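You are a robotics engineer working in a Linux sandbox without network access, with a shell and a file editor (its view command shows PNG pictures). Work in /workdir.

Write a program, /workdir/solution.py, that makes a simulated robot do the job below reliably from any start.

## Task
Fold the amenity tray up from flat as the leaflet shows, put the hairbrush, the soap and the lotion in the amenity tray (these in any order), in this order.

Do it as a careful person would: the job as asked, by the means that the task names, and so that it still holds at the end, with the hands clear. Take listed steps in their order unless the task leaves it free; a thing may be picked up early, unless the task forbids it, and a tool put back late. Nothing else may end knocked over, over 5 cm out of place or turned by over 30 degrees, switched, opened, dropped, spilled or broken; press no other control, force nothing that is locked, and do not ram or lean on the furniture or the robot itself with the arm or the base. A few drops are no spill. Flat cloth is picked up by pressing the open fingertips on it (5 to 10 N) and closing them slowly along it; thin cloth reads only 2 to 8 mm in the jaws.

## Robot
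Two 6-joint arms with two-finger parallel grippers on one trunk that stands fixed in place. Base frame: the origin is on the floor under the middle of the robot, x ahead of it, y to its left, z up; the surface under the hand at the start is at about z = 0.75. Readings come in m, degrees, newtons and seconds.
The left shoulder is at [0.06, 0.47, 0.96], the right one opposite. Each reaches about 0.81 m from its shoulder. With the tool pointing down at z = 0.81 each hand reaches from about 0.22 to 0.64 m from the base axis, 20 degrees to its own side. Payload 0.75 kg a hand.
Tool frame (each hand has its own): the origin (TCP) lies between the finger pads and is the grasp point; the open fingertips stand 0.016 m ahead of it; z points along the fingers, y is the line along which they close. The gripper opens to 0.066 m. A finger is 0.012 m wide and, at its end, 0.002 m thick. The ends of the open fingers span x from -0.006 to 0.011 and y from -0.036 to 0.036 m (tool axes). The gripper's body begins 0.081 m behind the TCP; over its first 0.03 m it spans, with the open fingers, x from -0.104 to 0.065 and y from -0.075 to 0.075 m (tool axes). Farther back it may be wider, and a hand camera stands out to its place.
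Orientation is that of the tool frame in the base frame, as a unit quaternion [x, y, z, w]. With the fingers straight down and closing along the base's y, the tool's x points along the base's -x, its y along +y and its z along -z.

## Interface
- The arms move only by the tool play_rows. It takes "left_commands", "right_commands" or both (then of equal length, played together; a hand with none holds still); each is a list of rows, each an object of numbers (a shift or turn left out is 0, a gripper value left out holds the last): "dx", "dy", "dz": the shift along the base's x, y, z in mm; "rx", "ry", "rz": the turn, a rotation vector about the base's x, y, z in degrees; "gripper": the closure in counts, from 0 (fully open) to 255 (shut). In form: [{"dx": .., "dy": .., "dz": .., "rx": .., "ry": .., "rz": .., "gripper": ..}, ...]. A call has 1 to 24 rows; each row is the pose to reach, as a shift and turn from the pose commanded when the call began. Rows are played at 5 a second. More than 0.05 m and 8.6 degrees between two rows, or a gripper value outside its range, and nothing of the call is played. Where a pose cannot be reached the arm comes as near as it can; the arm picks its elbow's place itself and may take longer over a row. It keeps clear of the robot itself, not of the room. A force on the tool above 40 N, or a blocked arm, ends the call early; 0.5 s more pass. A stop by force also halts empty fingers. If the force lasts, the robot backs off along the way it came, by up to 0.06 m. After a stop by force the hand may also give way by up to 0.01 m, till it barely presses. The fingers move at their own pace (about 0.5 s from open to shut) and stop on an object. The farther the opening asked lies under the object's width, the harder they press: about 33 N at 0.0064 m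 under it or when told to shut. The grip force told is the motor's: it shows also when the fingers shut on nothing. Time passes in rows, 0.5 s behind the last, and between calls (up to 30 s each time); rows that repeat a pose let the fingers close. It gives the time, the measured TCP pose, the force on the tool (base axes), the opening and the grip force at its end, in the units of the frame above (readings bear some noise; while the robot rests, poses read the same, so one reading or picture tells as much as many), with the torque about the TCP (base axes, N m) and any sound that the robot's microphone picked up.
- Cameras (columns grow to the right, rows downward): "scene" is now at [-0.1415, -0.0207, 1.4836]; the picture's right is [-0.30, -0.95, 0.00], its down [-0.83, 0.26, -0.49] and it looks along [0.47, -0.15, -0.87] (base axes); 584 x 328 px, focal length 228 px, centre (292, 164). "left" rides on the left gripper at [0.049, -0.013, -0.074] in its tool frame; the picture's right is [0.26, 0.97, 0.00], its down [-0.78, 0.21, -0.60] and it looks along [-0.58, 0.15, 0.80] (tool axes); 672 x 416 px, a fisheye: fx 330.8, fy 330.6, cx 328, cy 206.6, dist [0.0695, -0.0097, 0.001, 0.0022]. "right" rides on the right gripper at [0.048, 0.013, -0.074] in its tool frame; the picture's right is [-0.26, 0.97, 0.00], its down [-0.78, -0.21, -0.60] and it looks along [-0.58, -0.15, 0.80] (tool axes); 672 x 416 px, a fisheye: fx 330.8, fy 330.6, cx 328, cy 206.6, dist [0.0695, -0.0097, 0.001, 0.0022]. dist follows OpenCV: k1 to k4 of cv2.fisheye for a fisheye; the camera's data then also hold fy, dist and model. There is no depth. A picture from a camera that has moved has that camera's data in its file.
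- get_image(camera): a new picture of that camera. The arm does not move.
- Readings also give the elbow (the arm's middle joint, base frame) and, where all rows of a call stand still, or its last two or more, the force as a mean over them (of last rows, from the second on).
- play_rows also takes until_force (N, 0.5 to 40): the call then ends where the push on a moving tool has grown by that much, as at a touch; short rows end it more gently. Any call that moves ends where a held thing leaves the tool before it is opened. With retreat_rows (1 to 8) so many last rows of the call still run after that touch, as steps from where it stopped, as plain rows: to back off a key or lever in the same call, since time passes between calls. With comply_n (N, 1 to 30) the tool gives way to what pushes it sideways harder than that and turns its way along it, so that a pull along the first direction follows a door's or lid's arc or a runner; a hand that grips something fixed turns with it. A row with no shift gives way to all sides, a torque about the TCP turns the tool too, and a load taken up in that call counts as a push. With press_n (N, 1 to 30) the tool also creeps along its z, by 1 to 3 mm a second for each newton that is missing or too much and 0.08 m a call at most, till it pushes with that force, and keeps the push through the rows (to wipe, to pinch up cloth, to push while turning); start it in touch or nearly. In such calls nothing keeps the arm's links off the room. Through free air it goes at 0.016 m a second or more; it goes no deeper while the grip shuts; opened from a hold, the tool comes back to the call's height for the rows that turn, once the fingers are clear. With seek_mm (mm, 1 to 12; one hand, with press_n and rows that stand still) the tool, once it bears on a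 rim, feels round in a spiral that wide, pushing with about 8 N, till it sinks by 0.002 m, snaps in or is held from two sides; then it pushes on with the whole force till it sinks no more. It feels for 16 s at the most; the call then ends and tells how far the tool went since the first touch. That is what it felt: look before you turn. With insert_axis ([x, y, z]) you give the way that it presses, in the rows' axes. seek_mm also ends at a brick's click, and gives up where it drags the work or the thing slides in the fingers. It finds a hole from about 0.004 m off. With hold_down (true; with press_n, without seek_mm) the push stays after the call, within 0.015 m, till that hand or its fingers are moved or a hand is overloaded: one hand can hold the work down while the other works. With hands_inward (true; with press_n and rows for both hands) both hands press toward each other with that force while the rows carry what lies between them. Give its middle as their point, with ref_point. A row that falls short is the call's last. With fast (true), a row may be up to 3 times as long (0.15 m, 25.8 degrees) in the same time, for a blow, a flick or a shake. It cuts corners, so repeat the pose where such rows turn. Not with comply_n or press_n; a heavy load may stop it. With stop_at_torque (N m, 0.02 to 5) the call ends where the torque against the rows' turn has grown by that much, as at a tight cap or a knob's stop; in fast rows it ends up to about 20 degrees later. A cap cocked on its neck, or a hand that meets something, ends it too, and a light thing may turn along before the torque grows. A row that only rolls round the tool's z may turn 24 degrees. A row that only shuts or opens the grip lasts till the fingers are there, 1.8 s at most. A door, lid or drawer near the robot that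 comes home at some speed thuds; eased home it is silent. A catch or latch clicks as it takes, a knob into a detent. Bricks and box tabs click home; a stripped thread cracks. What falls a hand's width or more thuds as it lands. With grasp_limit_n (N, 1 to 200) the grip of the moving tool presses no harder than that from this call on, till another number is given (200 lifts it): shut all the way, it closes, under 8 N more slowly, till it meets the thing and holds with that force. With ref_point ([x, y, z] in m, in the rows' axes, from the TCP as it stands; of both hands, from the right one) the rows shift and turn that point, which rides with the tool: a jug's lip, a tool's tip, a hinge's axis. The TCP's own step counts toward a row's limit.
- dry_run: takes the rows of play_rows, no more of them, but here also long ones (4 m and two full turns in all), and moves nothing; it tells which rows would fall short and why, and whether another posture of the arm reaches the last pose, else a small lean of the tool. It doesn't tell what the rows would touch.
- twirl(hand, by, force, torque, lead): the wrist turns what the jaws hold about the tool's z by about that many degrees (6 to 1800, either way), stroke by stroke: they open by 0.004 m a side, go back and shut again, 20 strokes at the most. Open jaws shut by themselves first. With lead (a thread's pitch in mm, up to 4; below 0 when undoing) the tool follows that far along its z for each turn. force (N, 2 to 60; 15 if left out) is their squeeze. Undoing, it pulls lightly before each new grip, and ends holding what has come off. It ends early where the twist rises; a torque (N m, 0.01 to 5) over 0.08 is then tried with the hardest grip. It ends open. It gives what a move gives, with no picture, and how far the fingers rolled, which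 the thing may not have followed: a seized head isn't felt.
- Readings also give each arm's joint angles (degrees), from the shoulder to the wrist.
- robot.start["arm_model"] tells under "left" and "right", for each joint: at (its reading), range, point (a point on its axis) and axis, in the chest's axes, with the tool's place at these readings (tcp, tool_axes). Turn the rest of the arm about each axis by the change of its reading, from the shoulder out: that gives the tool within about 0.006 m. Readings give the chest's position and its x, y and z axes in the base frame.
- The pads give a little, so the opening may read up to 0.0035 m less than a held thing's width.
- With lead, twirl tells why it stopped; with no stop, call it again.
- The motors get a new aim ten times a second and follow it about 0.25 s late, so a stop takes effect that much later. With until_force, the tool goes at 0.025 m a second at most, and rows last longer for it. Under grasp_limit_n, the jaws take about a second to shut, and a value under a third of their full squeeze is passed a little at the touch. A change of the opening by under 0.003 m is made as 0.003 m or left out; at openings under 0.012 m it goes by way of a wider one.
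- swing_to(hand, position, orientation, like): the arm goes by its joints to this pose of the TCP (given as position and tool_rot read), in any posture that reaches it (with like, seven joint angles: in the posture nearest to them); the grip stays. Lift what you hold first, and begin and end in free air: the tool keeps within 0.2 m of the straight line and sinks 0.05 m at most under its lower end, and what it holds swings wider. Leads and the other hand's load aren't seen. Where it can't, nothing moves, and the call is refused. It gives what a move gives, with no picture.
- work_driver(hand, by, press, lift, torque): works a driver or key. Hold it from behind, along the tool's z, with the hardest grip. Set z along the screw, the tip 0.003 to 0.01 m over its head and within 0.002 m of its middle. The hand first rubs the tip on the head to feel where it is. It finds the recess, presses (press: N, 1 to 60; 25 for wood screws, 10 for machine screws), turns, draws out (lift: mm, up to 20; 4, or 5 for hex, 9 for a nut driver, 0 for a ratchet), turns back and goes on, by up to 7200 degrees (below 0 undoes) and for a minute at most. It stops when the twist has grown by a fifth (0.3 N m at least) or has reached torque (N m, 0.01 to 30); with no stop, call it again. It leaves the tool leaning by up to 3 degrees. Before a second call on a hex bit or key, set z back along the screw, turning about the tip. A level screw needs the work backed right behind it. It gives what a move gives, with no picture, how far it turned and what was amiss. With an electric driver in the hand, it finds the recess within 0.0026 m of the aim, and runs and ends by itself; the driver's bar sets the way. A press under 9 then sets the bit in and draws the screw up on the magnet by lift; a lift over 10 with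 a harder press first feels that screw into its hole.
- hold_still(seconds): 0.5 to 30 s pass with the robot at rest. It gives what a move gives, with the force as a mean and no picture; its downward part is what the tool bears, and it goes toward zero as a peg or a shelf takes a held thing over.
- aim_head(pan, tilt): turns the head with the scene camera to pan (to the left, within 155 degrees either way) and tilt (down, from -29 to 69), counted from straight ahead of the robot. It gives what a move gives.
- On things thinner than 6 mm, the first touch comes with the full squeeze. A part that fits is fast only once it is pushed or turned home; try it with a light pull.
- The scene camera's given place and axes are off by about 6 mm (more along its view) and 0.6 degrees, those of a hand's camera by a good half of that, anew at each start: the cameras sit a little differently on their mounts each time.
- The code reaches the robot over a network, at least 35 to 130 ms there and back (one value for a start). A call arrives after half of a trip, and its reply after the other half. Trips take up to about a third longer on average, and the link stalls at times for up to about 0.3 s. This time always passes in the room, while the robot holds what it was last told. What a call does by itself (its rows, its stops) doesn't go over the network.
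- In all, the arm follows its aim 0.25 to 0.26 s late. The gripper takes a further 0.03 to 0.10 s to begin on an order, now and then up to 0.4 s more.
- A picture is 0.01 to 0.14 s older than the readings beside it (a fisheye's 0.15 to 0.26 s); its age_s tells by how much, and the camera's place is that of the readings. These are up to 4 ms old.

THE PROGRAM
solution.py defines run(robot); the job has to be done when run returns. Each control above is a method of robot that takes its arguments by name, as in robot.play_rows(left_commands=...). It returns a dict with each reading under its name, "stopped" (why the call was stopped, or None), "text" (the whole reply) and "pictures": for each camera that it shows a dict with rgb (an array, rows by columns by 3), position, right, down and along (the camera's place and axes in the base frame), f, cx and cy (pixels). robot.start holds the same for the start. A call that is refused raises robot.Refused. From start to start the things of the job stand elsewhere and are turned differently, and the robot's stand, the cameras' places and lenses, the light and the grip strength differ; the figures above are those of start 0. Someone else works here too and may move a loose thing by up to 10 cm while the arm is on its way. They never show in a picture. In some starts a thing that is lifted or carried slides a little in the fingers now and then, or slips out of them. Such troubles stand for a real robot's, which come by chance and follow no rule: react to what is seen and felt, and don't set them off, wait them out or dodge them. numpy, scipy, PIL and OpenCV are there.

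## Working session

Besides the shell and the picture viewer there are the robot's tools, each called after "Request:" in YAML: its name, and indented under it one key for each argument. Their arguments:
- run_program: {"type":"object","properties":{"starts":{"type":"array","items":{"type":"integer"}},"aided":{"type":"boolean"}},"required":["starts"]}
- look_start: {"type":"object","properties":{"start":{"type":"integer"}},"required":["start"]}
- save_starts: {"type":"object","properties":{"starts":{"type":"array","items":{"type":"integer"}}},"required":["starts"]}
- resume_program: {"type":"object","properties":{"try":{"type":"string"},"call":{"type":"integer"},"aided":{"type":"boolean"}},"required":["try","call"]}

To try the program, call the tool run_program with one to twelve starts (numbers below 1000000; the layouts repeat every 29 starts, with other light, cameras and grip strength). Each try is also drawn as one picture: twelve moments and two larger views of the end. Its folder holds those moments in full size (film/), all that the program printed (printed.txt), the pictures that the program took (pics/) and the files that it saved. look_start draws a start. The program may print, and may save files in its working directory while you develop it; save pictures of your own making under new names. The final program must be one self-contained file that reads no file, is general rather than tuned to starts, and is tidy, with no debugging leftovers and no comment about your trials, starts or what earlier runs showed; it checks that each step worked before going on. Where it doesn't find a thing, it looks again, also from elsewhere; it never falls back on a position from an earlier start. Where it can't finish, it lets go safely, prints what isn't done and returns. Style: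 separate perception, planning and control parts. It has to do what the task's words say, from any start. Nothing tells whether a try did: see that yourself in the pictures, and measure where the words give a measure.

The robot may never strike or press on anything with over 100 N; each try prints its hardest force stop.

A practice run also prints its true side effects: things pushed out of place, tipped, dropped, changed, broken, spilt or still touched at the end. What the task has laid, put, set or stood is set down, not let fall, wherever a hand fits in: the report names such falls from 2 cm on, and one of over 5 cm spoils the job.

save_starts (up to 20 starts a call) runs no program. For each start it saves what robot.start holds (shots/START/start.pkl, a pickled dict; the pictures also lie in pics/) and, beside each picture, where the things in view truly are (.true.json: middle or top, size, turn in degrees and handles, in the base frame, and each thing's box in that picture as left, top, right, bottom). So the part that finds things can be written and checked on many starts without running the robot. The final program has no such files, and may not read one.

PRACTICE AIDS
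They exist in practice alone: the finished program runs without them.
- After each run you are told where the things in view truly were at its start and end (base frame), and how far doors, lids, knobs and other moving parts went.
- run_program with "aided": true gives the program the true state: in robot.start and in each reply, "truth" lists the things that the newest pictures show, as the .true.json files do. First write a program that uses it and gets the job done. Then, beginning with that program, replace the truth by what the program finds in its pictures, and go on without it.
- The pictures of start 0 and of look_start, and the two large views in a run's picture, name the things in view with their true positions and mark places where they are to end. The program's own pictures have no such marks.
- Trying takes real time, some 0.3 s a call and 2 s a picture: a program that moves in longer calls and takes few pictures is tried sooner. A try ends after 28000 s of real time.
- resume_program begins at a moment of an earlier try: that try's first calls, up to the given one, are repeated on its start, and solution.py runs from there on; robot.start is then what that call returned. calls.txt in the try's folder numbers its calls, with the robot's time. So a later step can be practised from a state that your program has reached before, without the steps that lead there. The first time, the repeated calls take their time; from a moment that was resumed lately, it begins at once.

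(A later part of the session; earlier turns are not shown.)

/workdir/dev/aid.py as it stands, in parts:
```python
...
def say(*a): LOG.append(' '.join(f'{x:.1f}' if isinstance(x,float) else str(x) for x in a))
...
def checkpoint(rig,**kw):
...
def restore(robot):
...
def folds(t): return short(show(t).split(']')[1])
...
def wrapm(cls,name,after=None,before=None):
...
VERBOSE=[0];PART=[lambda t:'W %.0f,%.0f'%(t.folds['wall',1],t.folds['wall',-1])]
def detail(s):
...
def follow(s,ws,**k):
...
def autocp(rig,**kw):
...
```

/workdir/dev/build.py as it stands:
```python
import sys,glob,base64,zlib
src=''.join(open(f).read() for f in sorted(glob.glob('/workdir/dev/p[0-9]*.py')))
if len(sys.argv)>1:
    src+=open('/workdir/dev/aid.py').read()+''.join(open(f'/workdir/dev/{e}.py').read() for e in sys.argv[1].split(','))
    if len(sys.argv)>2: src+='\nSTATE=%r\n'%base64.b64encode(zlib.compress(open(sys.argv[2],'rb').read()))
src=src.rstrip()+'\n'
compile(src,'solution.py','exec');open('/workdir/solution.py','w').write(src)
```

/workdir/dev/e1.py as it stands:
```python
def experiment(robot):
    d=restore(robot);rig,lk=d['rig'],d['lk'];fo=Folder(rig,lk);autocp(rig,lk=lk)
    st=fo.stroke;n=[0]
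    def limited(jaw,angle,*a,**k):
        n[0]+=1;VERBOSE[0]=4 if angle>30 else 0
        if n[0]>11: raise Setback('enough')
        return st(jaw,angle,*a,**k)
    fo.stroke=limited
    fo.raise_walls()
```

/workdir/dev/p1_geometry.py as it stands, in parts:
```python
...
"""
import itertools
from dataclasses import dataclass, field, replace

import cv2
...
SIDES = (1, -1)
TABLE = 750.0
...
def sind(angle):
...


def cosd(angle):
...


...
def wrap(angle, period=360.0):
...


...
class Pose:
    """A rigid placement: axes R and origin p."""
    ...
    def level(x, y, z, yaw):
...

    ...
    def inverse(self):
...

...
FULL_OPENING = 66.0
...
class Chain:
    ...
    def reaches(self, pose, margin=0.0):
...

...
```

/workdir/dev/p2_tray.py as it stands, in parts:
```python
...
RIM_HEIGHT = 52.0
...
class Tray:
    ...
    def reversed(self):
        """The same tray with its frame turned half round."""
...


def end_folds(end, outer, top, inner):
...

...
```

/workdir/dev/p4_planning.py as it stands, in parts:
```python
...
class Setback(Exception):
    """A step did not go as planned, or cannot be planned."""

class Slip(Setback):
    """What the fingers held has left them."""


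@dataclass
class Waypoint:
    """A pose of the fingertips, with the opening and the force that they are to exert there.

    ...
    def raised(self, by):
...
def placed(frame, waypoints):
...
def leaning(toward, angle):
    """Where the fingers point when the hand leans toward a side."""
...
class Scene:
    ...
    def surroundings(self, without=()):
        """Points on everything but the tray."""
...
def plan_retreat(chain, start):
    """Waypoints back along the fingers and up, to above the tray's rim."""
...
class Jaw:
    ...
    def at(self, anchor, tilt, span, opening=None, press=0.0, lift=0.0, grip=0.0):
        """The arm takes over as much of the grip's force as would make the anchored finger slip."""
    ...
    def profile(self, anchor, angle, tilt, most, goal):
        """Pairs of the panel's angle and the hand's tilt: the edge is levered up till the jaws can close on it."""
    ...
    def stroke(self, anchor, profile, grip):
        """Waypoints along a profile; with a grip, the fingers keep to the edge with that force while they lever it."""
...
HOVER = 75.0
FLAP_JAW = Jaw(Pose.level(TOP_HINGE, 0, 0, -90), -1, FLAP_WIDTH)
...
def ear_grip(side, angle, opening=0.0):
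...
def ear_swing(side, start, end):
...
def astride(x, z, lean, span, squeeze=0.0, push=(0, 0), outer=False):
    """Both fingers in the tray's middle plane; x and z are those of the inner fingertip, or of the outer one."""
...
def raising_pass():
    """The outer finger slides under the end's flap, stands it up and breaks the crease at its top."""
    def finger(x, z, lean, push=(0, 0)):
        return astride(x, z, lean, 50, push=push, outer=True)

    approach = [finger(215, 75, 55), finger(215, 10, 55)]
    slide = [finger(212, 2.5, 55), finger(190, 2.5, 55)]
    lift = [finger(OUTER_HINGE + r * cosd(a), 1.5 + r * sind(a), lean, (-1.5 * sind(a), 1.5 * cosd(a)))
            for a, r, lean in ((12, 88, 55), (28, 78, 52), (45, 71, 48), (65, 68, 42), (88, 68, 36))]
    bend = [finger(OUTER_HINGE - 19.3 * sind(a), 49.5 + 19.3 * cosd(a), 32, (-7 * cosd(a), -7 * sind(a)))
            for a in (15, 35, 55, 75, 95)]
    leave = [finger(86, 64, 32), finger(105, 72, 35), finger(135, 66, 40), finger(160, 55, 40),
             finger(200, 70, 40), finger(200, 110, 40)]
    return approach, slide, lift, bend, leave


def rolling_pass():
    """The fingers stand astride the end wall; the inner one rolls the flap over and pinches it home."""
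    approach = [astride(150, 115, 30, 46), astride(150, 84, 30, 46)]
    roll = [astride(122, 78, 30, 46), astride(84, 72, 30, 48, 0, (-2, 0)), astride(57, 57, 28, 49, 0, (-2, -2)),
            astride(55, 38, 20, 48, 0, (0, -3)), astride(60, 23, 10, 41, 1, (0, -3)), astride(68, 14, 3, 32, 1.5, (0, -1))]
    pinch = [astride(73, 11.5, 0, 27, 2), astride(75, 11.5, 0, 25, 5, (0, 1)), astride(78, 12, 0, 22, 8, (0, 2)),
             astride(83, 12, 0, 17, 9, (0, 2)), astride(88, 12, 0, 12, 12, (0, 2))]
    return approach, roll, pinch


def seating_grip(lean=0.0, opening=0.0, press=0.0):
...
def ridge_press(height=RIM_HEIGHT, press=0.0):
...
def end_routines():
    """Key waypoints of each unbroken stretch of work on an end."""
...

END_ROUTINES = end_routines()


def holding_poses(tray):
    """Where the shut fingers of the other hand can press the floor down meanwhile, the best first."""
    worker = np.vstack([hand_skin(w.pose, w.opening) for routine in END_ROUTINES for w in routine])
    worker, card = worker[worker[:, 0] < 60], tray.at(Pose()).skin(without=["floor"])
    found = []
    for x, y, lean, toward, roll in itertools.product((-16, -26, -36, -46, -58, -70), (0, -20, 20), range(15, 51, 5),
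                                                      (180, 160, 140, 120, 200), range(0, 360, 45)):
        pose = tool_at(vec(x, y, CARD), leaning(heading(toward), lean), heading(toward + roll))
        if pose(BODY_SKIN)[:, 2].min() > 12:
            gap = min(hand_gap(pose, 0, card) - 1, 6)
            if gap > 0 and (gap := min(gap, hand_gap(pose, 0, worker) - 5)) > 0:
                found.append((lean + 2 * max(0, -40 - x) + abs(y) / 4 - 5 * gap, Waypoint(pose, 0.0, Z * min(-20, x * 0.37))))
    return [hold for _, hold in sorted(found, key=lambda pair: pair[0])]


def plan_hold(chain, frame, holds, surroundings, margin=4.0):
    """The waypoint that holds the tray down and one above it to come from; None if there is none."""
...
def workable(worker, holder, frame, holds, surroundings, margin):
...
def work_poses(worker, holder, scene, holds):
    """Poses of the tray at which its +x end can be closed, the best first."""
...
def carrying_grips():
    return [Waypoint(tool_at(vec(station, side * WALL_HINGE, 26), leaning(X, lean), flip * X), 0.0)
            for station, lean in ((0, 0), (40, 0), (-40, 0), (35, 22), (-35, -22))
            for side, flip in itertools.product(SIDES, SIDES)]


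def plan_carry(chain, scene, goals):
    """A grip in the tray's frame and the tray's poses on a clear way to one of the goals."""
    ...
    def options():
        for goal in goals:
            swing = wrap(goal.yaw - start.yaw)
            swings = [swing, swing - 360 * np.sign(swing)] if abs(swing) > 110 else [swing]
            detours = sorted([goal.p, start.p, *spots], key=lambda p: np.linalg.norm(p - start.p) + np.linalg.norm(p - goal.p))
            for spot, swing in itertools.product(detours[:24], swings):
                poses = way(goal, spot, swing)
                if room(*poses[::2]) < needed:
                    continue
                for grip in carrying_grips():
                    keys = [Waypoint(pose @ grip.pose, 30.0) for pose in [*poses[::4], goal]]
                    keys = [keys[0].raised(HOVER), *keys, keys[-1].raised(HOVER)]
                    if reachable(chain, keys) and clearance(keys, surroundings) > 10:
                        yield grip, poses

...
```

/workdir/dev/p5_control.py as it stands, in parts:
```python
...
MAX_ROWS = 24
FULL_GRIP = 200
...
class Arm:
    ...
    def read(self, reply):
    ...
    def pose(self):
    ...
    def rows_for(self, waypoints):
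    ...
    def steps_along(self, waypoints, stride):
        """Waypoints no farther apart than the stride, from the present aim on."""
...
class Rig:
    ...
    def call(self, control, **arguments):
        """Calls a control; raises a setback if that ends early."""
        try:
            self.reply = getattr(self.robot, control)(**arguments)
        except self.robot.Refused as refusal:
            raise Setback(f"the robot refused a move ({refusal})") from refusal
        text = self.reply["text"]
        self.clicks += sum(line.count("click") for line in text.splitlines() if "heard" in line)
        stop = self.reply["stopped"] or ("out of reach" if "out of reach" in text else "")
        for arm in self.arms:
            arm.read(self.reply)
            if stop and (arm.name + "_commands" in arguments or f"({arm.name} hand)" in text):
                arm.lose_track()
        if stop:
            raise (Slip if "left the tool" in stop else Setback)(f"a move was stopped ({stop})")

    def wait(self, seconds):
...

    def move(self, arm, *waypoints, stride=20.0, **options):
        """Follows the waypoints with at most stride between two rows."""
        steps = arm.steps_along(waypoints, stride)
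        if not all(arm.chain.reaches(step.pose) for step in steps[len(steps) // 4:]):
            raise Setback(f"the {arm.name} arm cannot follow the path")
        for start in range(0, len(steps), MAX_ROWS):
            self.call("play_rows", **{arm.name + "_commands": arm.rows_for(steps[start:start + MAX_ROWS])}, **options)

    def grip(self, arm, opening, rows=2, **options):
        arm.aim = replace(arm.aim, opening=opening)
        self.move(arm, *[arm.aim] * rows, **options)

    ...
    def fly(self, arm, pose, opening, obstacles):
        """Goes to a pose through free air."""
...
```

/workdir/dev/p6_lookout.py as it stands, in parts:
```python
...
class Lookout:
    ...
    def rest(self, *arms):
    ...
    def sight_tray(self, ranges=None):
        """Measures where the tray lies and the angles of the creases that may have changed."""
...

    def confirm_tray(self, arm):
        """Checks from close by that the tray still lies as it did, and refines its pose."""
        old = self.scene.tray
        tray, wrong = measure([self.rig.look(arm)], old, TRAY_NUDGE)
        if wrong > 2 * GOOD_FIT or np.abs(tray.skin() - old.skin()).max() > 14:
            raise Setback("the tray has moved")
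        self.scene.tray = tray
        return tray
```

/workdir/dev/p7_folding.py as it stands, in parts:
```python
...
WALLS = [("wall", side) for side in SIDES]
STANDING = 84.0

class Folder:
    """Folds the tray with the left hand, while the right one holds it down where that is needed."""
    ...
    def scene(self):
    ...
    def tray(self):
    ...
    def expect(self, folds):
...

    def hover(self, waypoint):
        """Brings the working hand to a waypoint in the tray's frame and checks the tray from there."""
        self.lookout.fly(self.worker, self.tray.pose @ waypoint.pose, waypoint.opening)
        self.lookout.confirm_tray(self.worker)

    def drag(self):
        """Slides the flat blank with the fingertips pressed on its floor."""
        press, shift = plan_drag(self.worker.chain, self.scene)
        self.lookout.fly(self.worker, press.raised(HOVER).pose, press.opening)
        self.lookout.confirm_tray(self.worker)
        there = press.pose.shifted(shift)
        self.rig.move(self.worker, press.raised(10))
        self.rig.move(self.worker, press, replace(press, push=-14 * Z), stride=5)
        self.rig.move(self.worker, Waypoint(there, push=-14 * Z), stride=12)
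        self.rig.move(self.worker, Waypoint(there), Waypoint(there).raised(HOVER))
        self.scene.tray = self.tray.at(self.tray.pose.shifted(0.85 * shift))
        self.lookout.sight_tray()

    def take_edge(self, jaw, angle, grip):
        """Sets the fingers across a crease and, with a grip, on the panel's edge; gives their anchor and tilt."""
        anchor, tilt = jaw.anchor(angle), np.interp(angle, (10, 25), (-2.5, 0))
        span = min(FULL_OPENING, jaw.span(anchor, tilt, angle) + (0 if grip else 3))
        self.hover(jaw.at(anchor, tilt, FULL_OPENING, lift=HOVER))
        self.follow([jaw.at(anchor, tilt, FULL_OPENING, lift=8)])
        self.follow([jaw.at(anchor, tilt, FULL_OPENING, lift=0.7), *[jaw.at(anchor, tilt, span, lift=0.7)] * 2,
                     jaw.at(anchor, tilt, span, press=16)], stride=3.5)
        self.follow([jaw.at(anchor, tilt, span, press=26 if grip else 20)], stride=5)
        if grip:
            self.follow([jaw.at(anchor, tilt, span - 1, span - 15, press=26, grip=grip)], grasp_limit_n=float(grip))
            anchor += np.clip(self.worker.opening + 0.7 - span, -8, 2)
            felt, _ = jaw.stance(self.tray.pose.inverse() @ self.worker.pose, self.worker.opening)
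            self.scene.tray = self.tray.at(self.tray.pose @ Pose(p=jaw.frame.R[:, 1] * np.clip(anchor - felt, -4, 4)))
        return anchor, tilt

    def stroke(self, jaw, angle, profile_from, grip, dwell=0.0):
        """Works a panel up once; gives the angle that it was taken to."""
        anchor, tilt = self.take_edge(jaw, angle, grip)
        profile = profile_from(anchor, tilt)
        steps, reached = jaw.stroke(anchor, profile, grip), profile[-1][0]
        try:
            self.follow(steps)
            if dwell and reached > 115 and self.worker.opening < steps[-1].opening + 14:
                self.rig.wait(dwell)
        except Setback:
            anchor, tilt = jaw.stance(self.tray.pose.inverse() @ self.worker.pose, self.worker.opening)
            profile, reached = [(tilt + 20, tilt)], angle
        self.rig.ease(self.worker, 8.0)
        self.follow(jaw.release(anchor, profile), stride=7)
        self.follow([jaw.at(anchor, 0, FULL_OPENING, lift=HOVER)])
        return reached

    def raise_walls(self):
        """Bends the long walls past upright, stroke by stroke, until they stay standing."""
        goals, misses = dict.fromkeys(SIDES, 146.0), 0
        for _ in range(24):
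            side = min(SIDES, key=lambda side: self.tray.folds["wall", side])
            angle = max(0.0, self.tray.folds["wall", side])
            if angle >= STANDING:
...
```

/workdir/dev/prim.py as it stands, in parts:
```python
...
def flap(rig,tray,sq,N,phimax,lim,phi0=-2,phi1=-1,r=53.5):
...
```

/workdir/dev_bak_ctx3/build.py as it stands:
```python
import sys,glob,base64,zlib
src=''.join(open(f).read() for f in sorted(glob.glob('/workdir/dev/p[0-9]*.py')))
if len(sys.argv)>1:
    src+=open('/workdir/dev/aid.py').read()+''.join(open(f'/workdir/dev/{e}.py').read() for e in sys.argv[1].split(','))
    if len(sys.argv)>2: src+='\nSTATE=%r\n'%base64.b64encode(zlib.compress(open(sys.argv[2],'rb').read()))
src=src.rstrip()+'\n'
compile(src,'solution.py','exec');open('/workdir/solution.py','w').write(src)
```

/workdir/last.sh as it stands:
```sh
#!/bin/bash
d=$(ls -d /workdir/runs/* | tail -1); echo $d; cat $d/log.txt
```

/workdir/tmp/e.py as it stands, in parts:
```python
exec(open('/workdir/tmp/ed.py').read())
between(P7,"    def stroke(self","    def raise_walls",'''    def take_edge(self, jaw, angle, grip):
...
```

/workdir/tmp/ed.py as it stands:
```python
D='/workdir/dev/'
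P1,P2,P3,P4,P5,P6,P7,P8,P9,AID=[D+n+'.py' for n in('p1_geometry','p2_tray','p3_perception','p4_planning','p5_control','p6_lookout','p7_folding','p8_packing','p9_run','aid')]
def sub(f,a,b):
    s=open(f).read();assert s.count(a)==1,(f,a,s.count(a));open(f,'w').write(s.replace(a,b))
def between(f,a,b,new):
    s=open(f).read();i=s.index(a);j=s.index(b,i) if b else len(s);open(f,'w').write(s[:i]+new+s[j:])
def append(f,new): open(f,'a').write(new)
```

Request:
resume_program:
  try: "058_start0"
  call: 83
  aided: true

```text
start 0: the program ran to its end; ended at 645 s after 229 calls; force stops 0; side effects: none; picture: runs/070_start0/film.png
truly, at the start (base frame, m): amenity tray middle [0.47, 0.234, 0.751], turned -136.0 degrees; hairbrush middle [0.452, -0.265, 0.768], turned 112.0 degrees; amenity tray inside top [0.473, 0.231, 0.753], turned -136.0 degrees; soap middle [0.39, -0.333, 0.769], turned 112.0 degrees; lotion middle [0.357, -0.25, 0.795], turned 112.0 degrees; amenity tray right front ear middle [0.327, 0.208, 0.751], turned to 0.0 degrees (shut 90.0, open 0.0); amenity tray right outer wall middle [0.382, 0.148, 0.751], turned to 0.0 degrees (shut 90.0, open 0.0); amenity tray right wall top middle [0.363, 0.129, 0.751], turned to -0.0 degrees (shut 90.0, open 0.0); amenity tray right inner wall middle [0.344, 0.111, 0.751], turned to -0.0 degrees (shut 90.0, open 0.0); amenity tray front wall middle [0.412, 0.293, 0.751], turned to -0.0 degrees (shut 90.0, open 0.0); amenity tray right back ear middle [0.441, 0.091, 0.751], turned to -0.0 degrees (shut 90.0, open 0.0); amenity tray back wall middle [0.528, 0.174, 0.751], turned to -0.0 degrees (shut 90.0, open 0.0); toiletries board middle [0.408, -0.283, 0.754], turned 112.0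 degrees; amenity tray left front ear middle [0.499, 0.377, 0.751], turned to -0.0 degrees (shut 90.0, open 0.0); amenity tray left outer wall middle [0.558, 0.319, 0.751], turned to 0.0 degrees (shut 90.0, open 0.0); folding leaflet middle [0.635, -0.217, 0.883], turned -89.0 degrees
truly, at the end (base frame, m): amenity tray middle [0.461, 0.236, 0.751], turned -135.0 degrees; hairbrush middle [0.452, -0.265, 0.768], turned 112.0 degrees; amenity tray inside top [0.464, 0.234, 0.753], turned -135.0 degrees; soap middle [0.39, -0.333, 0.769], turned 112.0 degrees; lotion middle [0.357, -0.25, 0.795], turned 112.0 degrees; amenity tray right front ear middle [0.328, 0.202, 0.774], turned to -25.0 degrees (shut 90.0, open 0.0); amenity tray front wall middle [0.419, 0.278, 0.776], turned to 90.3 degrees (shut 90.0, open 0.0); amenity tray right outer wall middle [0.374, 0.15, 0.752], turned to 0.1 degrees (shut 90.0, open 0.0); amenity tray right back ear middle [0.42, 0.107, 0.774], turned to -5.5 degrees (shut 90.0, open 0.0); amenity tray right wall top middle [0.355, 0.131, 0.752], turned to 0.0 degrees (shut 90.0, open 0.0); amenity tray back wall middle [0.504, 0.193, 0.776], turned to 85.9 degrees (shut 90.0, open 0.0); amenity tray right inner wall middle [0.336, 0.112, 0.752], turned to -0.0 degrees (shut 90.0, open 0.0); amenity tray left front ear middle [0.495, 0.369, 0.774], turned to -25.0 degrees (shut 90.0, open 0.0); amenity tray left outer wall middle [0.547, 0.323, 0.752], turned to 0.2 degrees (shut 90.0, open 0.0); amenity tray left back ear middle [0.591, 0.277, 0.774], turned to -5.5 degrees (shut 90.0, open 0.0); amenity tray left wall top middle [0.567, 0.342, 0.752], turned to -0.0 degrees (shut 90.0, open 0.0)
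truly, parts that move: amenity tray right front ear turns from 90 (shut) to 0 (open) degrees: 0 at the start, -48.4 to 0 on the way, -25 at the end; amenity tray right outer wall turns from 90 (shut) to 0 (open) degrees: 0 at the start, 0 to 0.4 on the way, 0.1 at the end; amenity tray right wall top turns from 90 (shut) to 0 (open) degrees: -0 at the start, -0 to -0 on the way, 0 at the end; amenity tray right inner wall turns from 90 (shut) to 0 (open) degrees: -0 at the start, -0 to -0 on the way, -0 at the end; amenity tray front wall turns from 90 (shut) to 0 (open) degrees: -0 at the start, -0 to 151.2 on the way, 90.3 at the end; amenity tray right back ear turns from 90 (shut) to 0 (open) degrees: -0 at the start, -17.3 to -0 on the way, -5.5 at the end; amenity tray back wall turns from 90 (shut) to 0 (open) degrees: -0 at the start, -0 to 144.3 on the way, 85.9 at the end; amenity tray left front ear turns from 90 (shut) to 0 (open) degrees: -0 at the start, -48.4 to -0 on the way, -25 at the end
```

```bash
cd /workdir; ./last.sh | cut -c1-130 | grep -v confirm | head -130
```

```text
/workdir/runs/070_start0
#94 stroke at [ 0. 59.] 0 from 0.0 to 37.5
#100 sight 0.000 0.000 err [-0.8 -0.1] -0.0 T [452.4 249.8 44.1] W 12,0 |  W 13,-2
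#111 stroke at [ 60. -59.] 0 from 0.0 to 37.5
#117 sight 0.000 0.000 err [-0.9 -0.1] -0.1 T [451.8 251.3 44.6] W 12,8 |  W 12,6
#128 stroke at [  0. -59.] 10 from 5.6 to 43.9
#134 sight 0.000 0.000 err [-0.6 -0.1] 0.1 T [441.2 262.5 44.6] W 12,18 |  W 13,15
#146 stroke at [-60.  59.] 10 from 13.2 to 75.2
#152 sight 0.000 0.000 err [-0.3  0.2] -0.0 T [444.5 258.6 45.2] W 35,18 |  W 35,15
#164 stroke at [  0. -59.] 10 from 15.3 to 78.4
#170 sight 0.000 0.000 err [-0.7  0.9] -0.1 T [442.3 261.5 45.4] W 35,39 |  W 37,39
  #175 tip 0,68,3 e 0,0,0 F 0,3,18 w 62.4/63 G 0 W 35,39 slid 1,-2 
  #176 tip 0,68,3 e 0,0,0 F -2,5,24 w 62.4/63 G 0 W 35,39 slid 1,-2 
  #177 tip 0,64,6 e 0,1,0 F -2,5,27 w 53.2/52 G 3 W 48,39 slid 2,-1 
  #178 tip 1,60,6 e 1,1,0 F -1,5,25 w 44.0/44 G 1 W 64,39 slid 1,-0 
  #179 tip 0,58,9 e 0,1,0 F -1,4,22 w 40.7/40 G 0 W 77,39 slid 1,-0 
  #180 tip 1,54,12 e 1,1,0 F -2,5,22 w 37.0/36 G 0 W 90,39 slid 1,-0 
  #181 tip 0,50,13 e 0,1,-0 F -0,5,18 w 29.1/31 G 0 W 107,39 slid 1,-0 
  #182 tip 0,48,11 e 0,3,-1 F -1,7,19 w 19.9/22 G 0 W 120,39 slid 1,-1 
  #183 tip 1,46,8 e 1,4,-1 F -1,8,22 w 10.4/11 G 7 W 135,39 slid 2,-1 
  #186 tip 1,46,15 e 1,-2,1 F 1,-5,8 w 32.6/34 G 0 W 92,39 slid 2,-17 
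  #187 tip 1,55,12 e 1,-1,1 F 1,-3,8 w 44.1/44 G 0 W 76,39 slid 2,-17 
  #188 tip 1,61,6 e 1,-2,0 F 2,-3,6 w 53.8/54 G 0 W 76,39 slid 2,-17 
  #189 tip -1,68,3 e -1,-1,0 F -0,-3,-1 w 65.9/66 G 0 W 76,39 slid 1,-17 
#190 stroke at [ 0. 59.] 0 from 37.0 to 131.4
#196 sight 0.000 err [-0.5  0.5] -0.2 T [453.8 249.8 45.3] W 76,39 |  W 77,37 +(e -2,0 o 0,0,0)
  #201 tip -1,-67,5 e -1,-0,1 F -1,4,19 w 63.1/63 G 0 W 76,39 slid 1,-1 
  #202 tip -1,-67,5 e -1,-0,1 F -0,0,22 w 63.1/63 G 0 W 76,39 slid 1,-1 
  #203 tip -1,-64,8 e -1,-0,0 F 2,-4,21 w 54.5/53 G 0 W 76,55 slid 1,-2 
  #204 tip -1,-60,8 e -1,-1,1 F 0,-3,19 w 45.1/44 G 4 W 76,67 slid 1,-2 
  #205 tip -1,-57,11 e -1,-1,0 F 1,-6,17 w 41.9/40 G 0 W 76,80 slid 1,-2 
  #206 tip -1,-53,13 e -1,-0,-0 F 1,-4,16 w 35.1/36 G 0 W 76,97 slid 1,-2 
  #207 tip -1,-49,11 e -1,-1,0 F 0,-6,14 w 25.3/26 G 0 W 76,109 slid 1,-2 
  #208 tip -1,-46,9 e -1,-1,1 F 0,-6,12 w 16.7/16 G 3 W 76,118 slid 1,2 
  #211 tip -1,-50,14 e -1,1,1 F -1,4,11 w 37.9/38 G 0 W 76,88 slid 1,7 
  #212 tip 0,-57,10 e -0,2,1 F -2,4,11 w 48.4/49 G 0 W 76,70 slid 1,8 
  #213 tip 1,-66,7 e 1,2,1 F -2,5,3 w 65.9/66 G 0 W 76,70 slid 2,8 
  #214 tip 2,-67,4 e 2,1,1 F -1,5,1 w 65.9/66 G 0 W 76,70 slid 3,7 
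#215 stroke at [  0. -59.] 10 from 36.9 to 118.3
#221 sight 0.000 err [-1.   0.4] -0.2 T [449.2 257.1 45.2] W 76,70 |  W 76,70 +(e -2,0 o 0,0,0)
  #226 tip -1,-45,4 e -1,-0,1 F 1,-2,19 w 61.0/61 G 1 W 76,70 slid 1,-1 
  #227 tip -1,-45,4 e -1,-0,1 F -1,-0,23 w 61.0/61 G 0 W 76,70 slid 1,-1 
  #228 tip -1,-41,7 e -1,1,0 F 0,-2,19 w 51.5/52 G 1 W 76,86 slid 1,-1 
  #229 tip -1,-38,11 e -1,0,0 F 1,-2,19 w 48.2/47 G 0 W 76,98 slid 1,-1 
  #230 tip -2,-33,14 e -2,0,0 F 1,-5,15 w 41.2/42 G 0 W 76,115 slid 1,-1 
  #231 tip -2,-29,15 e -2,0,0 F 1,-3,14 w 32.9/33 G 0 W 76,132 slid 1,-1 
  #232 tip -1,-28,15 e -1,-2,2 F 1,-2,27 w 25.8/24 G 4 W 75,139 slid 1,-0 
  #233 tip -1,-29,16 e -1,-5,4 F -1,-6,31 w 19.0/18 G 6 W 77,142 slid 1,1 
  #236 tip -2,-29,17 e -2,1,2 F -1,3,8 w 39.3/39 G 0 W 76,119 slid 1,3 
  #237 tip -1,-37,13 e -1,2,1 F -2,6,13 w 51.7/52 G 0 W 76,94 slid 1,3 
  #238 tip -1,-42,4 e -1,2,0 F -2,5,11 w 58.9/60 G 1 W 76,86 slid 1,4 
  #239 tip 1,-46,4 e 1,1,0 F -1,5,2 w 65.8/66 G 0 W 76,86 slid 2,3 
#240 stroke at [  0. -59.] 10 from 70.2 to 146.0
#246 sight 0.000 err [-0.9  0.4] -0.1 T [447.4 260.4 44.7] W 76,86 +(e -1,-6 o 0,-0,nan) -(e -1,-6 o 0,0,-0) |  W 77,87 +(e -2,-8 
  #251 tip 0,42,4 e 0,1,1 F -0,3,18 w 56.4/57 G 0 W 76,86 slid 2,0 
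  #252 tip 0,42,4 e 0,1,1 F -1,4,23 w 56.1/57 G 0 W 76,86 slid 2,-0 
  #253 tip 0,39,7 e 0,1,0 F -0,3,20 w 47.6/48 G 1 W 90,86 slid 2,1 
  #254 tip -0,36,10 e -0,1,1 F -0,4,20 w 44.4/43 G 0 W 105,86 slid 2,1 
  #255 tip 0,32,13 e 0,0,0 F 0,2,19 w 37.9/38 G 0 W 123,86 slid 2,1 
  #256 tip 0,28,13 e 0,1,-0 F -2,4,22 w 30.0/30 G 2 W 136,86 slid 2,1 
  #257 stopped in row 4 (left hand): the held thing left the tool; the commanded pose is now the measured one >> stopped in row 4 
#260 stroke at [ 0. 59.] 0 from 76.6 to 76.6
#267 sight 0.004 err [-1.  -1.7] 0.3 T [453.0 255.6 44.2] W 81,86 +(e -8,-6 o 0,-0,nan) -(e -8,-6 o 0,0,-0) |  W 79,89 +(e -2,-8 o
  #272 tip 2,40,3 e 2,-0,0 F 0,2,17 w 55.2/55 G 0 W 81,86 slid 2,1 
  #273 tip 2,40,3 e 2,-0,0 F 1,2,23 w 55.2/55 G 0 W 81,86 slid 2,1 
  #274 tip 2,38,6 e 2,1,0 F -0,4,21 w 47.7/46 G 6 W 98,86 slid 2,3 
  #275 tip 2,35,10 e 2,0,0 F -0,2,18 w 43.3/42 G 3 W 118,86 slid 2,3 
  #276 tip 2,32,12 e 2,0,0 F 0,2,16 w 37.5/37 G 1 W 129,86 slid 2,3 
  #277 tip 2,29,13 e 2,1,-0 F -1,5,19 w 30.0/29 G 2 W 139,86 slid 2,3 
  #278 stopped in row 4 (left hand): the held thing left the tool; the commanded pose is now the measured one >> stopped in row 4 
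#281 stroke at [ 0. 59.] 0 from 78.8 to 78.8
#288 sight 0.013 err [-1.8 -1.7] 0.3 T [459.0 249.7 44.8] W 84,86 +(e -8,-6 o 0,-0,nan) -(e -8,-6 o 0,0,-0) |  W 81,90 +(e -2,-8 o
  #293 tip -60,40,4 e 0,1,1 F 1,4,17 w 52.6/53 G 0 W 83,86 slid 2,1 
  #294 tip -60,40,4 e 0,1,1 F 0,3,20 w 52.6/53 G 0 W 83,86 slid 2,1 
  #295 tip -60,38,7 e 0,2,1 F -1,4,20 w 46.1/44 G 6 W 102,86 slid 2,2 
  #296 tip -60,36,10 e 0,1,0 F -0,3,17 w 42.6/42 G 2 W 116,86 slid 2,2 
  #297 tip -60,31,12 e 0,-0,-0 F 1,3,17 w 35.6/36 G 1 W 132,86 slid 2,2 
  #298 tip -60,29,12 e 0,2,-1 F -0,4,21 w 27.9/27 G 3 W 141,86 slid 2,2 
  #299 tip -59,28,11 e 1,5,-0 F -1,14,25 w 18.3/17 G 6 W 149,89 slid 2,-1 
  #302 tip -59,29,15 e 1,-1,1 F 1,-2,8 w 39.8/40 G 0 W 109,86 slid 2,-10 
  #303 tip -60,36,9 e 0,-1,1 F 1,-2,7 w 49.1/49 G 0 W 90,86 slid 2,-11 
  #304 tip -61,45,4 e -1,-1,0 F -0,-3,-1 w 65.9/66 G 0 W 90,86 slid 1,-11 
  #305 tip -62,45,4 e -2,-1,1 F 0,-4,-2 w 65.9/66 G 0 W 90,86 slid 1,-11 
#306 stroke at [-60.  59.] 0 from 81.3 to 146.0
#312 sight 0.001 err [-1.  -1.2] -0.0 T [467.5 240.5 45.3] W 90,86 +(e -25,-6 o 0,-0,nan) -(e -25,-6 o 0,0,-0) |  W 89,89 +(e -23,
calls 312 real 558.6
```

```bash
cd /workdir; cat > tmp/a.py <<'E'
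exec(open('/workdir/tmp/ed.py').read())
sub(P1,"import itertools\n","import itertools\nimport re\n")
sub(P4,'''class Slip(Setback):
    """What the fingers held has left them."""
''','''class Slip(Setback):
    """What the fingers held has left them."""

    def __init__(self, row):
        super().__init__("what the fingers held has left them")
        self.row = row
''')
sub(P5,'''        if stop:
            raise (Slip if "left the tool" in stop else Setback)(f"a move was stopped ({stop})")
''','''        if "left the tool" in stop:
            raise Slip(int((re.findall(r"row (\\d+)", stop) or [MAX_ROWS])[0]))
        if stop:
            raise Setback(f"a move was stopped ({stop})")
''')
between(P5,"    def move(self, arm","    def grip(",'''    def move(self, arm, *waypoints, stride=20.0, laden=False, **options):
        """Follows the waypoints with at most stride between two rows.

        Card that gives way under the fingers ends a call just as a slip does; unless the hand is laden, it goes on.
        """
        steps, slips = arm.steps_along(waypoints, stride), 0
        if not all(arm.chain.reaches(step.pose) for step in steps[len(steps) // 4:]):
            raise Setback(f"the {arm.name} arm cannot follow the path")
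        while steps:
            batch, steps = steps[:MAX_ROWS], steps[MAX_ROWS:]
            try:
                self.call("play_rows", **{arm.name + "_commands": arm.rows_for(batch)}, **options)
            except Slip as slip:
                slips += 1
                if laden or slips > 4:
                    raise
                steps = arm.steps_along(batch[min(slip.row, len(batch)) - 1:], 20.0) + steps

''')
sub(P6,'''    def confirm_tray(self, arm):''','''    def hover(self, arm, waypoint):
        """Brings a hand to a waypoint in the tray's frame and checks the tray from there."""
        self.fly(arm, self.scene.tray.pose @ waypoint.pose, waypoint.opening)
        self.confirm_tray(arm)

    def confirm_tray(self, arm):''')
between(P7,"    def hover(self","    def drag(","")
sub(P7,"self.hover(jaw.at","self.lookout.hover(self.worker, jaw.at")
sub(P7,"            self.follow(steps)\n","            self.follow(steps, laden=bool(grip))\n")
sub(P7,"STANDING = 84.0","STANDING = 85.5")
sub(P7,"dict.fromkeys(SIDES, 146.0)","dict.fromkeys(SIDES, 150.0)")
append(P7,'''
    def carry(self, arm, goals):
        """Takes the tray by a long wall and sets it down at the first of the goals that there is a way to."""
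        grip, poses = plan_carry(arm.chain, self.scene, goals)
        self.lookout.hover(arm, grip.raised(HOVER))
        self.rig.move(arm, *placed(self.tray.pose, [grip]), stride=15)
        self.pinch(arm, "a long wall", 0.8, 6.0)
        way = [Waypoint(pose @ grip.pose, 0.0) for pose in (self.tray.pose, *poses[1:])]
        try:
            self.rig.move(arm, *(waypoint.raised(4) for waypoint in way), way[-1], laden=True)
        finally:
            held = arm.pose @ grip.pose.inverse()
            self.scene.tray = self.tray.at(Pose.level(*held.p[:2], TABLE, held.yaw))
        self.rig.grip(arm, grip.opening)
        self.rig.move(arm, arm.aim.raised(HOVER))

    def pinch(self, arm, what, thinnest, thickest):
        self.rig.grip(arm, 0.0, rows=4)
        if not thinnest < arm.opening < thickest:
            raise Setback(f"the fingers did not close on {what}")

    def lift_flap(self):
        """Creases the end's flap a little, so that a fingertip fits under its edge."""
        for grip in (11.0, 14.0, 9.0, 17.0):
            if self.tray.folds["inner", 1] > 5:
                return
            self.stroke(FLAP_JAW, 0.0, lambda anchor, tilt: FLAP_JAW.profile(anchor, 0.0, tilt, 31, 0), grip)
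            self.lookout.sight_tray({("inner", 1): (0, 42)})
        raise Setback("the end's flap does not come up")

    def hold_down(self, holds):
        """Presses the floor down with the other hand, while the working one watches from above the flap."""
        keys = plan_hold(self.holder.chain, self.tray.pose, holds, self.scene.surroundings(), margin=0.0)
        if not keys:
            raise Setback("the tray cannot be held where it lies")
        hold, above = placed(self.tray.pose.inverse(), keys)
        self.lookout.fly(self.worker, self.tray.pose @ WATCH.pose)
        self.lookout.fly(self.holder, self.tray.pose @ above.pose, 0.0)
        self.lookout.confirm_tray(self.worker)
        self.rig.move(self.holder, *placed(self.tray.pose, [hold.raised(10)]), stride=15)
        self.rig.move(self.holder, *placed(self.tray.pose, [hold.raised(0), hold]), stride=5)

    def let_go(self):
        """Draws the holding hand out of the tray."""
        self.rig.move(self.holder, self.holder.aim.raised(0), stride=10)
        self.rig.move(self.holder, *plan_retreat(self.holder.chain, self.holder.aim.pose), stride=12)

    def fold_ear(self, side):
        """Pinches an ear and bends it so far in that it stays across the end."""
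        angle = max(-45.0, self.tray.folds["ear", 1, side])
        grip = ear_grip(side, angle, FULL_OPENING)
        self.lookout.hover(self.worker, grip.raised(HOVER))
        self.follow([grip], stride=15)
        self.pinch(self.worker, "an ear", 0.8, 6.0)
        self.follow(ear_swing(side, angle, 146))
        self.rig.wait(12)
        self.follow(ear_swing(side, 146, 95))
        self.expect({("ear", 1, side): 82.0})
        self.rig.grip(self.worker, 25.0)
        self.follow([ear_grip(side, 95, 25.0).raised(HOVER)])

    def raise_flap(self):
        approach, slide, lift, bend, leave = raising_pass()
        self.lookout.fly(self.worker, self.tray.pose @ approach[0].pose, approach[0].opening)
        for waypoints, stride in ((approach, 20), (slide, 5), (lift, 7), (bend, 5)):
            self.follow(waypoints, stride=stride)
        self.rig.wait(6)
        self.expect(end_folds(1, 52.0, 57.0, 11.0))
        self.follow(leave, stride=10)

    def roll_flap(self):
        """Rolls the raised flap over the ears, till it lies flat against them."""
        approach, roll, pinch = rolling_pass()
        self.lookout.fly(self.worker, self.tray.pose @ approach[0].pose, approach[0].opening)
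        self.follow(approach)
        self.follow(roll + pinch, stride=6)
        self.pinch(self.worker, "the three layers of the end wall", 7.0, 11.5)
        self.expect(end_folds(1, 90.0, 75.0, 105.0))

    def seat_flap(self):
        """Eases the grip so that the tabs creep into their slots, and rocks the wall till they click."""
        clicks = self.rig.clicks
        for lean in (-8, -11, -14):
            for limit in (2.0, 3.0, 4.0):
                self.follow([seating_grip()] * 4, grasp_limit_n=limit)
            self.follow([seating_grip(lean / 2, press=4), seating_grip(lean, press=4), seating_grip(lean, press=4),
                         seating_grip()], stride=2, grasp_limit_n=8.0)
            if self.rig.clicks > clicks:
                return
        raise Setback("the end's tabs do not click into their slots")

    def press_ridge(self):
        """Presses the end wall's top level, which drives the tabs fully home."""
        self.lookout.fly(self.worker, self.tray.pose @ ridge_press(RIM_HEIGHT + 40).pose, ridge_press().opening)
        self.follow([ridge_press(RIM_HEIGHT + 8)])
        self.follow([ridge_press(), ridge_press(press=20)], stride=3)
        self.follow([ridge_press(), ridge_press(RIM_HEIGHT + 40)])
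        self.expect(end_folds(1, 90.0, 90.0, 90.0))

    def close_end(self):
        """Closes the end at the tray's +x, going on from whatever state it is in."""
        holds = holding_poses(self.tray)
        flat = self.tray.folds["outer", 1] < 35
        self.place_for_work(holds)
        if flat:
            self.lift_flap()
            self.place_for_work(holds)
        self.hold_down(holds)
        if flat:
            for side in SIDES:
                if self.tray.folds["ear", 1, side] < 68:
                    self.fold_ear(side)
            self.raise_flap()
        self.roll_flap()
        self.seat_flap()
        self.let_go()
        self.rig.grip(self.worker, 30.0, grasp_limit_n=FULL_GRIP)
        self.follow([seating_grip(opening=30.0).raised(HOVER)])
        self.lookout.rest(self.holder)
        self.press_ridge()

    def place_for_work(self, holds):
        chains = self.worker.chain, self.holder.chain
        for _ in range(3):
            if workable(*chains, self.tray.pose, holds, self.scene.surroundings(), 3.0):
                return
            self.carry(self.worker, work_poses(*chains, self.scene, holds))
            self.lookout.sight_tray({name: (70, 112) for name in WALLS})
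        raise Setback("the tray cannot be placed where both hands reach it")
''')
sub(P4,"leaning(X, lean), flip * X), 0.0)\n","leaning(X, lean), flip * X), 34.0)\n")
sub(P4,"Waypoint(pose @ grip.pose, 30.0)","Waypoint(pose @ grip.pose, grip.opening)")
sub(P4,"(-7 * cosd(a), -7 * sind(a))","(-4.7 * cosd(a), -4.7 * sind(a))")
sub(P4,"(-1.5 * sind(a), 1.5 * cosd(a))","(-sind(a), cosd(a))")
between(P4,"    roll = [astride(122","    return approach, roll, pinch",'''    roll = [astride(122, 78, 30, 46), astride(84, 72, 30, 48, 0, (-1.3, 0)), astride(57, 57, 28, 49, 0, (-1.3, -1.3)),
            astride(55, 38, 20, 48, 0, (0, -2)), astride(60, 23, 10, 41, 1, (0, -2)), astride(68, 14, 3, 32, 1.5, (0, -0.7))]
    pinch = [astride(73, 11.5, 0, 27, 2), astride(75, 11.5, 0, 25, 5, (0, 0.7)), astride(78, 12, 0, 22, 8, (0, 1.3)),
             astride(83, 12, 0, 17, 9, (0, 1.3)), astride(88, 12, 0, 12, 12, (0, 1.3))]
''')
sub(P4,"END_ROUTINES = end_routines()\n","END_ROUTINES = end_routines()\nWATCH = ear_grip(1, 0, FULL_OPENING).raised(HOVER)\n")
sub(P4,"Z * min(-20, x * 0.37)","Z * min(-15, x * 0.3)")
open(D+'e1.py','w').write('''def experiment(robot):
    d=restore(robot);rig,lk=d['rig'],d['lk'];fo=Folder(rig,lk);autocp(rig,lk=lk)
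    VERBOSE[0]=24
    PART[0]=lambda t:folds(t)
    for n in 'carry pinch lift_flap hold_down let_go fold_ear raise_flap roll_flap seat_flap press_ridge'.split():
        wrapm(Folder,n,lambda r,s,*a,n=n,**k:(say(n,[x for x in a if isinstance(x,(int,str))]),detail(s),n in('hold_down','fold_ear','raise_flap','roll_flap') and checkpoint(rig,lk=lk)))
    if abs(wrap(fo.tray.pose.yaw-80))>90: fo.scene.tray=fo.tray.reversed()
    fo.close_end();lk.sight_tray()
''')
E
python3 tmp/a.py; ls runs/070_start0; python3 dev/build.py e1 runs/070_start0/cp312.pkl
```

```text
calls.txt
cp100.pkl
cp117.pkl
cp134.pkl
cp152.pkl
cp170.pkl
cp196.pkl
cp221.pkl
cp246.pkl
cp267.pkl
cp288.pkl
cp312.pkl
film
film.png
log.txt
pics
printed.txt
solution.py
views.pkl
```

Request:
resume_program:
  try: "070_start0"
  call: 312
  aided: true

```text
start 0: the program ran to its end; ended at 890 s after 100 calls; force stops 0; side effects: none; picture: runs/071_start0/film.png
truly, at the start (base frame, m): amenity tray middle [0.47, 0.234, 0.751], turned -136.0 degrees; hairbrush middle [0.452, -0.265, 0.768], turned 112.0 degrees; amenity tray inside top [0.473, 0.231, 0.753], turned -136.0 degrees; soap middle [0.39, -0.333, 0.769], turned 112.0 degrees; lotion middle [0.357, -0.25, 0.795], turned 112.0 degrees; amenity tray right front ear middle [0.327, 0.208, 0.751], turned to 0.0 degrees (shut 90.0, open 0.0); amenity tray right outer wall middle [0.382, 0.148, 0.751], turned to 0.0 degrees (shut 90.0, open 0.0); amenity tray right wall top middle [0.363, 0.129, 0.751], turned to -0.0 degrees (shut 90.0, open 0.0); amenity tray right inner wall middle [0.344, 0.111, 0.751], turned to -0.0 degrees (shut 90.0, open 0.0); amenity tray front wall middle [0.412, 0.293, 0.751], turned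 to -0.0 degrees (shut 90.0, open 0.0); amenity tray right back ear middle [0.441, 0.091, 0.751], turned to -0.0 degrees (shut 90.0, open 0.0); amenity tray back wall middle [0.528, 0.174, 0.751], turned to -0.0 degrees (shut 90.0, open 0.0); toiletries board middle [0.408, -0.283, 0.754], turned 112.0 degrees; amenity tray left front ear middle [0.499, 0.377, 0.751], turned to -0.0 degrees (shut 90.0, open 0.0); amenity tray left outer wall middle [0.558, 0.319, 0.751], turned to 0.0 degrees (shut 90.0, open 0.0); folding leaflet middle [0.635, -0.217, 0.883], turned -89.0 degrees
truly, at the end (base frame, m): amenity tray middle [0.391, 0.124, 0.751], turned -101.0 degrees; hairbrush middle [0.452, -0.265, 0.768], turned 112.0 degrees; amenity tray inside top [0.395, 0.124, 0.753], turned -101.0 degrees; soap middle [0.39, -0.333, 0.769], turned 112.0 degrees; lotion middle [0.357, -0.25, 0.795], turned 112.0 degrees; amenity tray front wall middle [0.332, 0.136, 0.776], turned to 88.1 degrees (shut 90.0, open 0.0); amenity tray right front ear middle [0.299, 0.022, 0.774], turned to -25.0 degrees (shut 90.0, open 0.0); amenity tray back wall middle [0.45, 0.113, 0.776], turned to 88.0 degrees (shut 90.0, open 0.0); amenity tray right outer wall middle [0.368, 0.004, 0.752], turned to 0.0 degrees (shut 90.0, open 0.0); amenity tray left wall top middle [0.409, 0.218, 0.8], turned to 90.1 degrees (shut 90.0, open 0.0); amenity tray left inner wall middle [0.408, 0.214, 0.776], turned to 89.1 degrees (shut 90.0, open 0.0); amenity tray right wall top middle [0.363, -0.023, 0.752], turned to 0.0 degrees (shut 90.0, open 0.0); amenity tray right back ear middle [0.429, -0.006, 0.774], turned to -5.4 degrees (shut 90.0, open 0.0); amenity tray left outer wall middle [0.409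, 0.221, 0.776], turned to 89.4 degrees (shut 90.0, open 0.0); amenity tray right inner wall middle [0.357, -0.049, 0.752], turned to -0.0 degrees (shut 90.0, open 0.0); teaspoon middle [0.335, -0.56, 0.757], turned -82.0 degrees
truly, parts that move: amenity tray right front ear turns from 90 (shut) to 0 (open) degrees: 0 at the start, -48.4 to 0 on the way, -25 at the end; amenity tray right outer wall turns from 90 (shut) to 0 (open) degrees: 0 at the start, 0 to 0.4 on the way, 0 at the end; amenity tray right wall top turns from 90 (shut) to 0 (open) degrees: -0 at the start, -0 to -0 on the way, 0 at the end; amenity tray right inner wall turns from 90 (shut) to 0 (open) degrees: -0 at the start, -0 to -0 on the way, -0 at the end; amenity tray front wall turns from 90 (shut) to 0 (open) degrees: -0 at the start, -0 to 151.2 on the way, 88.1 at the end; amenity tray right back ear turns from 90 (shut) to 0 (open) degrees: -0 at the start, -17.3 to -0 on the way, -5.4 at the end; amenity tray back wall turns from 90 (shut) to 0 (open) degrees: -0 at the start, -0 to 144.3 on the way, 88 at the end; amenity tray left front ear turns from 90 (shut) to 0 (open) degrees: -0 at the start, -48.4 to 137.9 on the way, 89.5 at the end
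```

```bash
cd /workdir; ./last.sh | cut -c1-170 | head -100
```

```text
/workdir/runs/071_start0
#316 confirm 0.000 err [-0.6 -2.8] 0.1
pinch ['a long wall']
  #318 tip 0,59,26 e 0,0,-0 F -0,-1,6 w 1.8/0 G 33  W 90,86 +(e -25,-6 o 0,-0,nan) -(e -25,-6 o 0,0,nan) slid 1,0 
carry []
  #321 tip -2,61,99 e 0,0,-2 F 0,0,-2 w 33.7/34 G 0  W 90,86 +(e -25,-6 o 0,-0,nan) -(e -25,-6 o 0,0,-0) slid 1,-0 
#327 sight 0.000 err [-0.9 -0.6] 0.1 T [398.0 128.4 80.3] W 90,86 +(e -25,-6 o 0,-0,nan) -(e -25,-6 o 0,0,-0) |  W 90,87 +(e -23,-8 o 0,0,0) -(e -28,-6 o 0,0,0)
#330 confirm 0.000 err [-0.6  1.7] -0.4
  #332 tip 171,-0,2 e 3,-0,0 F 2,3,16 w 62.7/63 G 0  W 90,86 +(e -25,-6 o -0,0,-0) -(e -25,-6 o 0,nan,nan) slid 0,-3 
  #333 tip 171,-0,2 e 3,-0,0 F 4,3,28 w 62.4/63 G 0  W 90,86 +(e -25,-6 o -0,0,-0) -(e -25,-6 o 0,nan,nan) slid 0,-3 
  #334 tip 171,-0,2 e 3,-0,0 F 2,4,31 w 61.2/48 G 8  W 90,86 +(e -25,-6 o -0,0,-0) -(e -25,-6 o 0,nan,nan) slid 0,-3 
  #335 tip 163,-0,18 e -0,-0,0 F -0,4,25 w 55.0/45 G 7  W 90,86 +(e -25,-6 o -0,14,28) -(e -25,-6 o 0,nan,nan) slid -2,-3 
#338 stroke at [146.3   0. ] 0.0 from 0.0 to 38.5
#344 sight 0.001 err [-0.6 -0.6] 0.2 T [399.5 126.3 79.9] W 90,86 +(e -25,-6 o -0,0,nan) -(e -25,-6 o 0,0,-0) |  W 90,87 +(e -23,-8 o 0,0,8) -(e -28,-6 o 0,0,0)
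lift_flap []
  #344 tip -33,73,122 e 1,-1,-1 F 3,4,-0 w 65.9/66 G 0  W 90,86 +(e -25,-6 o -0,0,nan) -(e -25,-6 o 0,0,-0) slid 1,1 
#350 confirm 0.000 err [-1.   0.8] -0.1
hold_down []
  #352 tip 125,59,100 e -1,-0,2 F -1,-1,-1 w 65.9/66 G 0  W 90,86 +(e -25,nan o 0,0,8) -(e -25,-6 o 0,0,-0) slid 1,-1 
#355 confirm 0.000 err [-0.6 -2.5] 0.8
pinch ['an ear']
  #357 tip 124,73,23 e 0,1,-1 F -2,-1,3 w 1.8/0 G 33  W 89,86 +(e -24,nan o 0,0,8) -(e -25,-6 o 0,0,-0) slid 1,3 
  #358 tip 87,31,23 e 1,2,-1 F 0,-1,-0 w 1.8/0 G 33  W 89,86 +(e 107,-6 o 0,0,8) -(e -25,-6 o 0,0,nan) slid 1,3 
  #359 tip 74,41,24 e 4,-1,1 F 4,3,-2 w 2.7/0 G 33  W 84,86 +(e 138,-6 o 0,0,8) -(e -25,-6 o 0,0,nan) slid 1,2 
fold_ear [1]
  #363 tip 92,29,98 e -1,0,-1 F 0,0,-3 w 24.8/25 G 0  W 86,86 +(e 82,-6 o 0,0,nan) -(e -25,-6 o 0,0,-0) slid 1,1 
#366 confirm 0.000 err [-1.   0.6] 0.1
pinch ['an ear']
  #368 tip 124,-63,23 e -1,1,-1 F -0,-2,3 w 1.8/0 G 33  W 86,90 +(e 82,-8 o 0,0,8) -(e -25,-5 o 0,0,nan) slid 1,-0 
  #369 tip 83,-33,23 e 3,-0,-1 F 3,4,-0 w 1.8/0 G 33  W 86,89 +(e 82,119 o 0,0,8) -(e -25,-5 o 0,0,nan) slid 1,0 
  #370 tip 73,-42,23 e 4,0,-0 F 5,6,3 w 2.0/0 G 33  W 86,87 +(e 82,144 o 0,0,8) -(e -25,-5 o 0,0,nan) slid 1,0 
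fold_ear [-1]
  #374 tip 93,-30,98 e 1,-2,-1 F 1,0,-1 w 24.8/25 G 0  W 86,86 +(e 82,86 o 0,0,nan) -(e -25,-5 o 0,0,-0) slid 1,0 
  #378 tip 83,-1,85 e 2,-1,1 F 2,-0,-2 w 50.0/50 G 0  W 85,86 +(e 89,89 o 84,6,14) -(e -25,-5 o 0,0,nan) slid 1,0 
  #379 tip 60,-2,61 e 2,-2,0 F -1,0,6 w 49.3/50 G 0  W 85,86 +(e 90,90 o 90,94,20) -(e -25,-5 o 0,0,nan) slid 1,0 
raise_flap []
  #381 tip 181,-1,124 e 1,-1,-2 F -0,1,-2 w 49.8/50 G 0  W 86,86 +(e nan,86 o 52,56,10) -(e -25,-5 o 0,0,-0) slid 1,0 
  #385 tip 96,-3,17 e 2,-3,5 F -0,-1,1 w 8.5/0 G 18  W 86,86 +(e 90,90 o 90,70,110) -(e -25,-5 o 0,0,nan) slid 1,0 
pinch ['the three layers of the end wall']
  #386 tip 96,-3,17 e 2,-3,5 F 0,-3,-1 w 8.4/0 G 18  W 86,86 +(e 90,90 o 90,70,110) -(e -25,-5 o 0,0,nan) slid 1,0 
roll_flap []
  #386 tip 96,-3,17 e 2,-3,5 F 0,-3,-1 w 8.4/0 G 18  W 86,86 +(e 90,90 o 90,70,110) -(e -25,-5 o 0,0,nan) slid 1,0 
  #394 heard: click, click >> 
seat_flap []
  #394 tip 96,-3,14 e 2,-3,2 F -1,-5,-3 w 9.1/0 G 6  W 88,88 +(e 90,90 o 90,80,100) -(e -25,-5 o 0,0,nan) slid 1,0 
let_go []
  #396 tip 96,-2,14 e 1,-2,2 F -1,-3,-2 w 9.0/0 G 6  W 88,88 +(e 90,90 o 90,80,100) -(e -25,-5 o 0,0,nan) slid 1,1 
  #404 tip 94,-1,52 e 1,-1,-0 F -2,-4,22 w 55.6/56 G 0  W 88,88 +(e 90,90 o 90,91,89) -(e -25,-5 o 0,nan,nan) slid 1,1 
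press_ridge []
  #405 tip 94,-2,91 e 1,-2,-1 F -0,-0,-2 w 56.0/56 G 0  W 88,88 +(e 90,90 o 89,90,89) -(e -25,-5 o 0,nan,nan) slid 2,2 
#412 sight 0.000 err [-0.7  0.5] 0.2 T [398.1 128.2 79.3] W 88,88 +(e 90,90 o 89,90,89) -(e -25,-5 o 0,0,nan) |  W 90,87 +(e 82,82 o 90,90,90) -(e -28,-6 o 0,0,0)
calls 412 real 271.7
```

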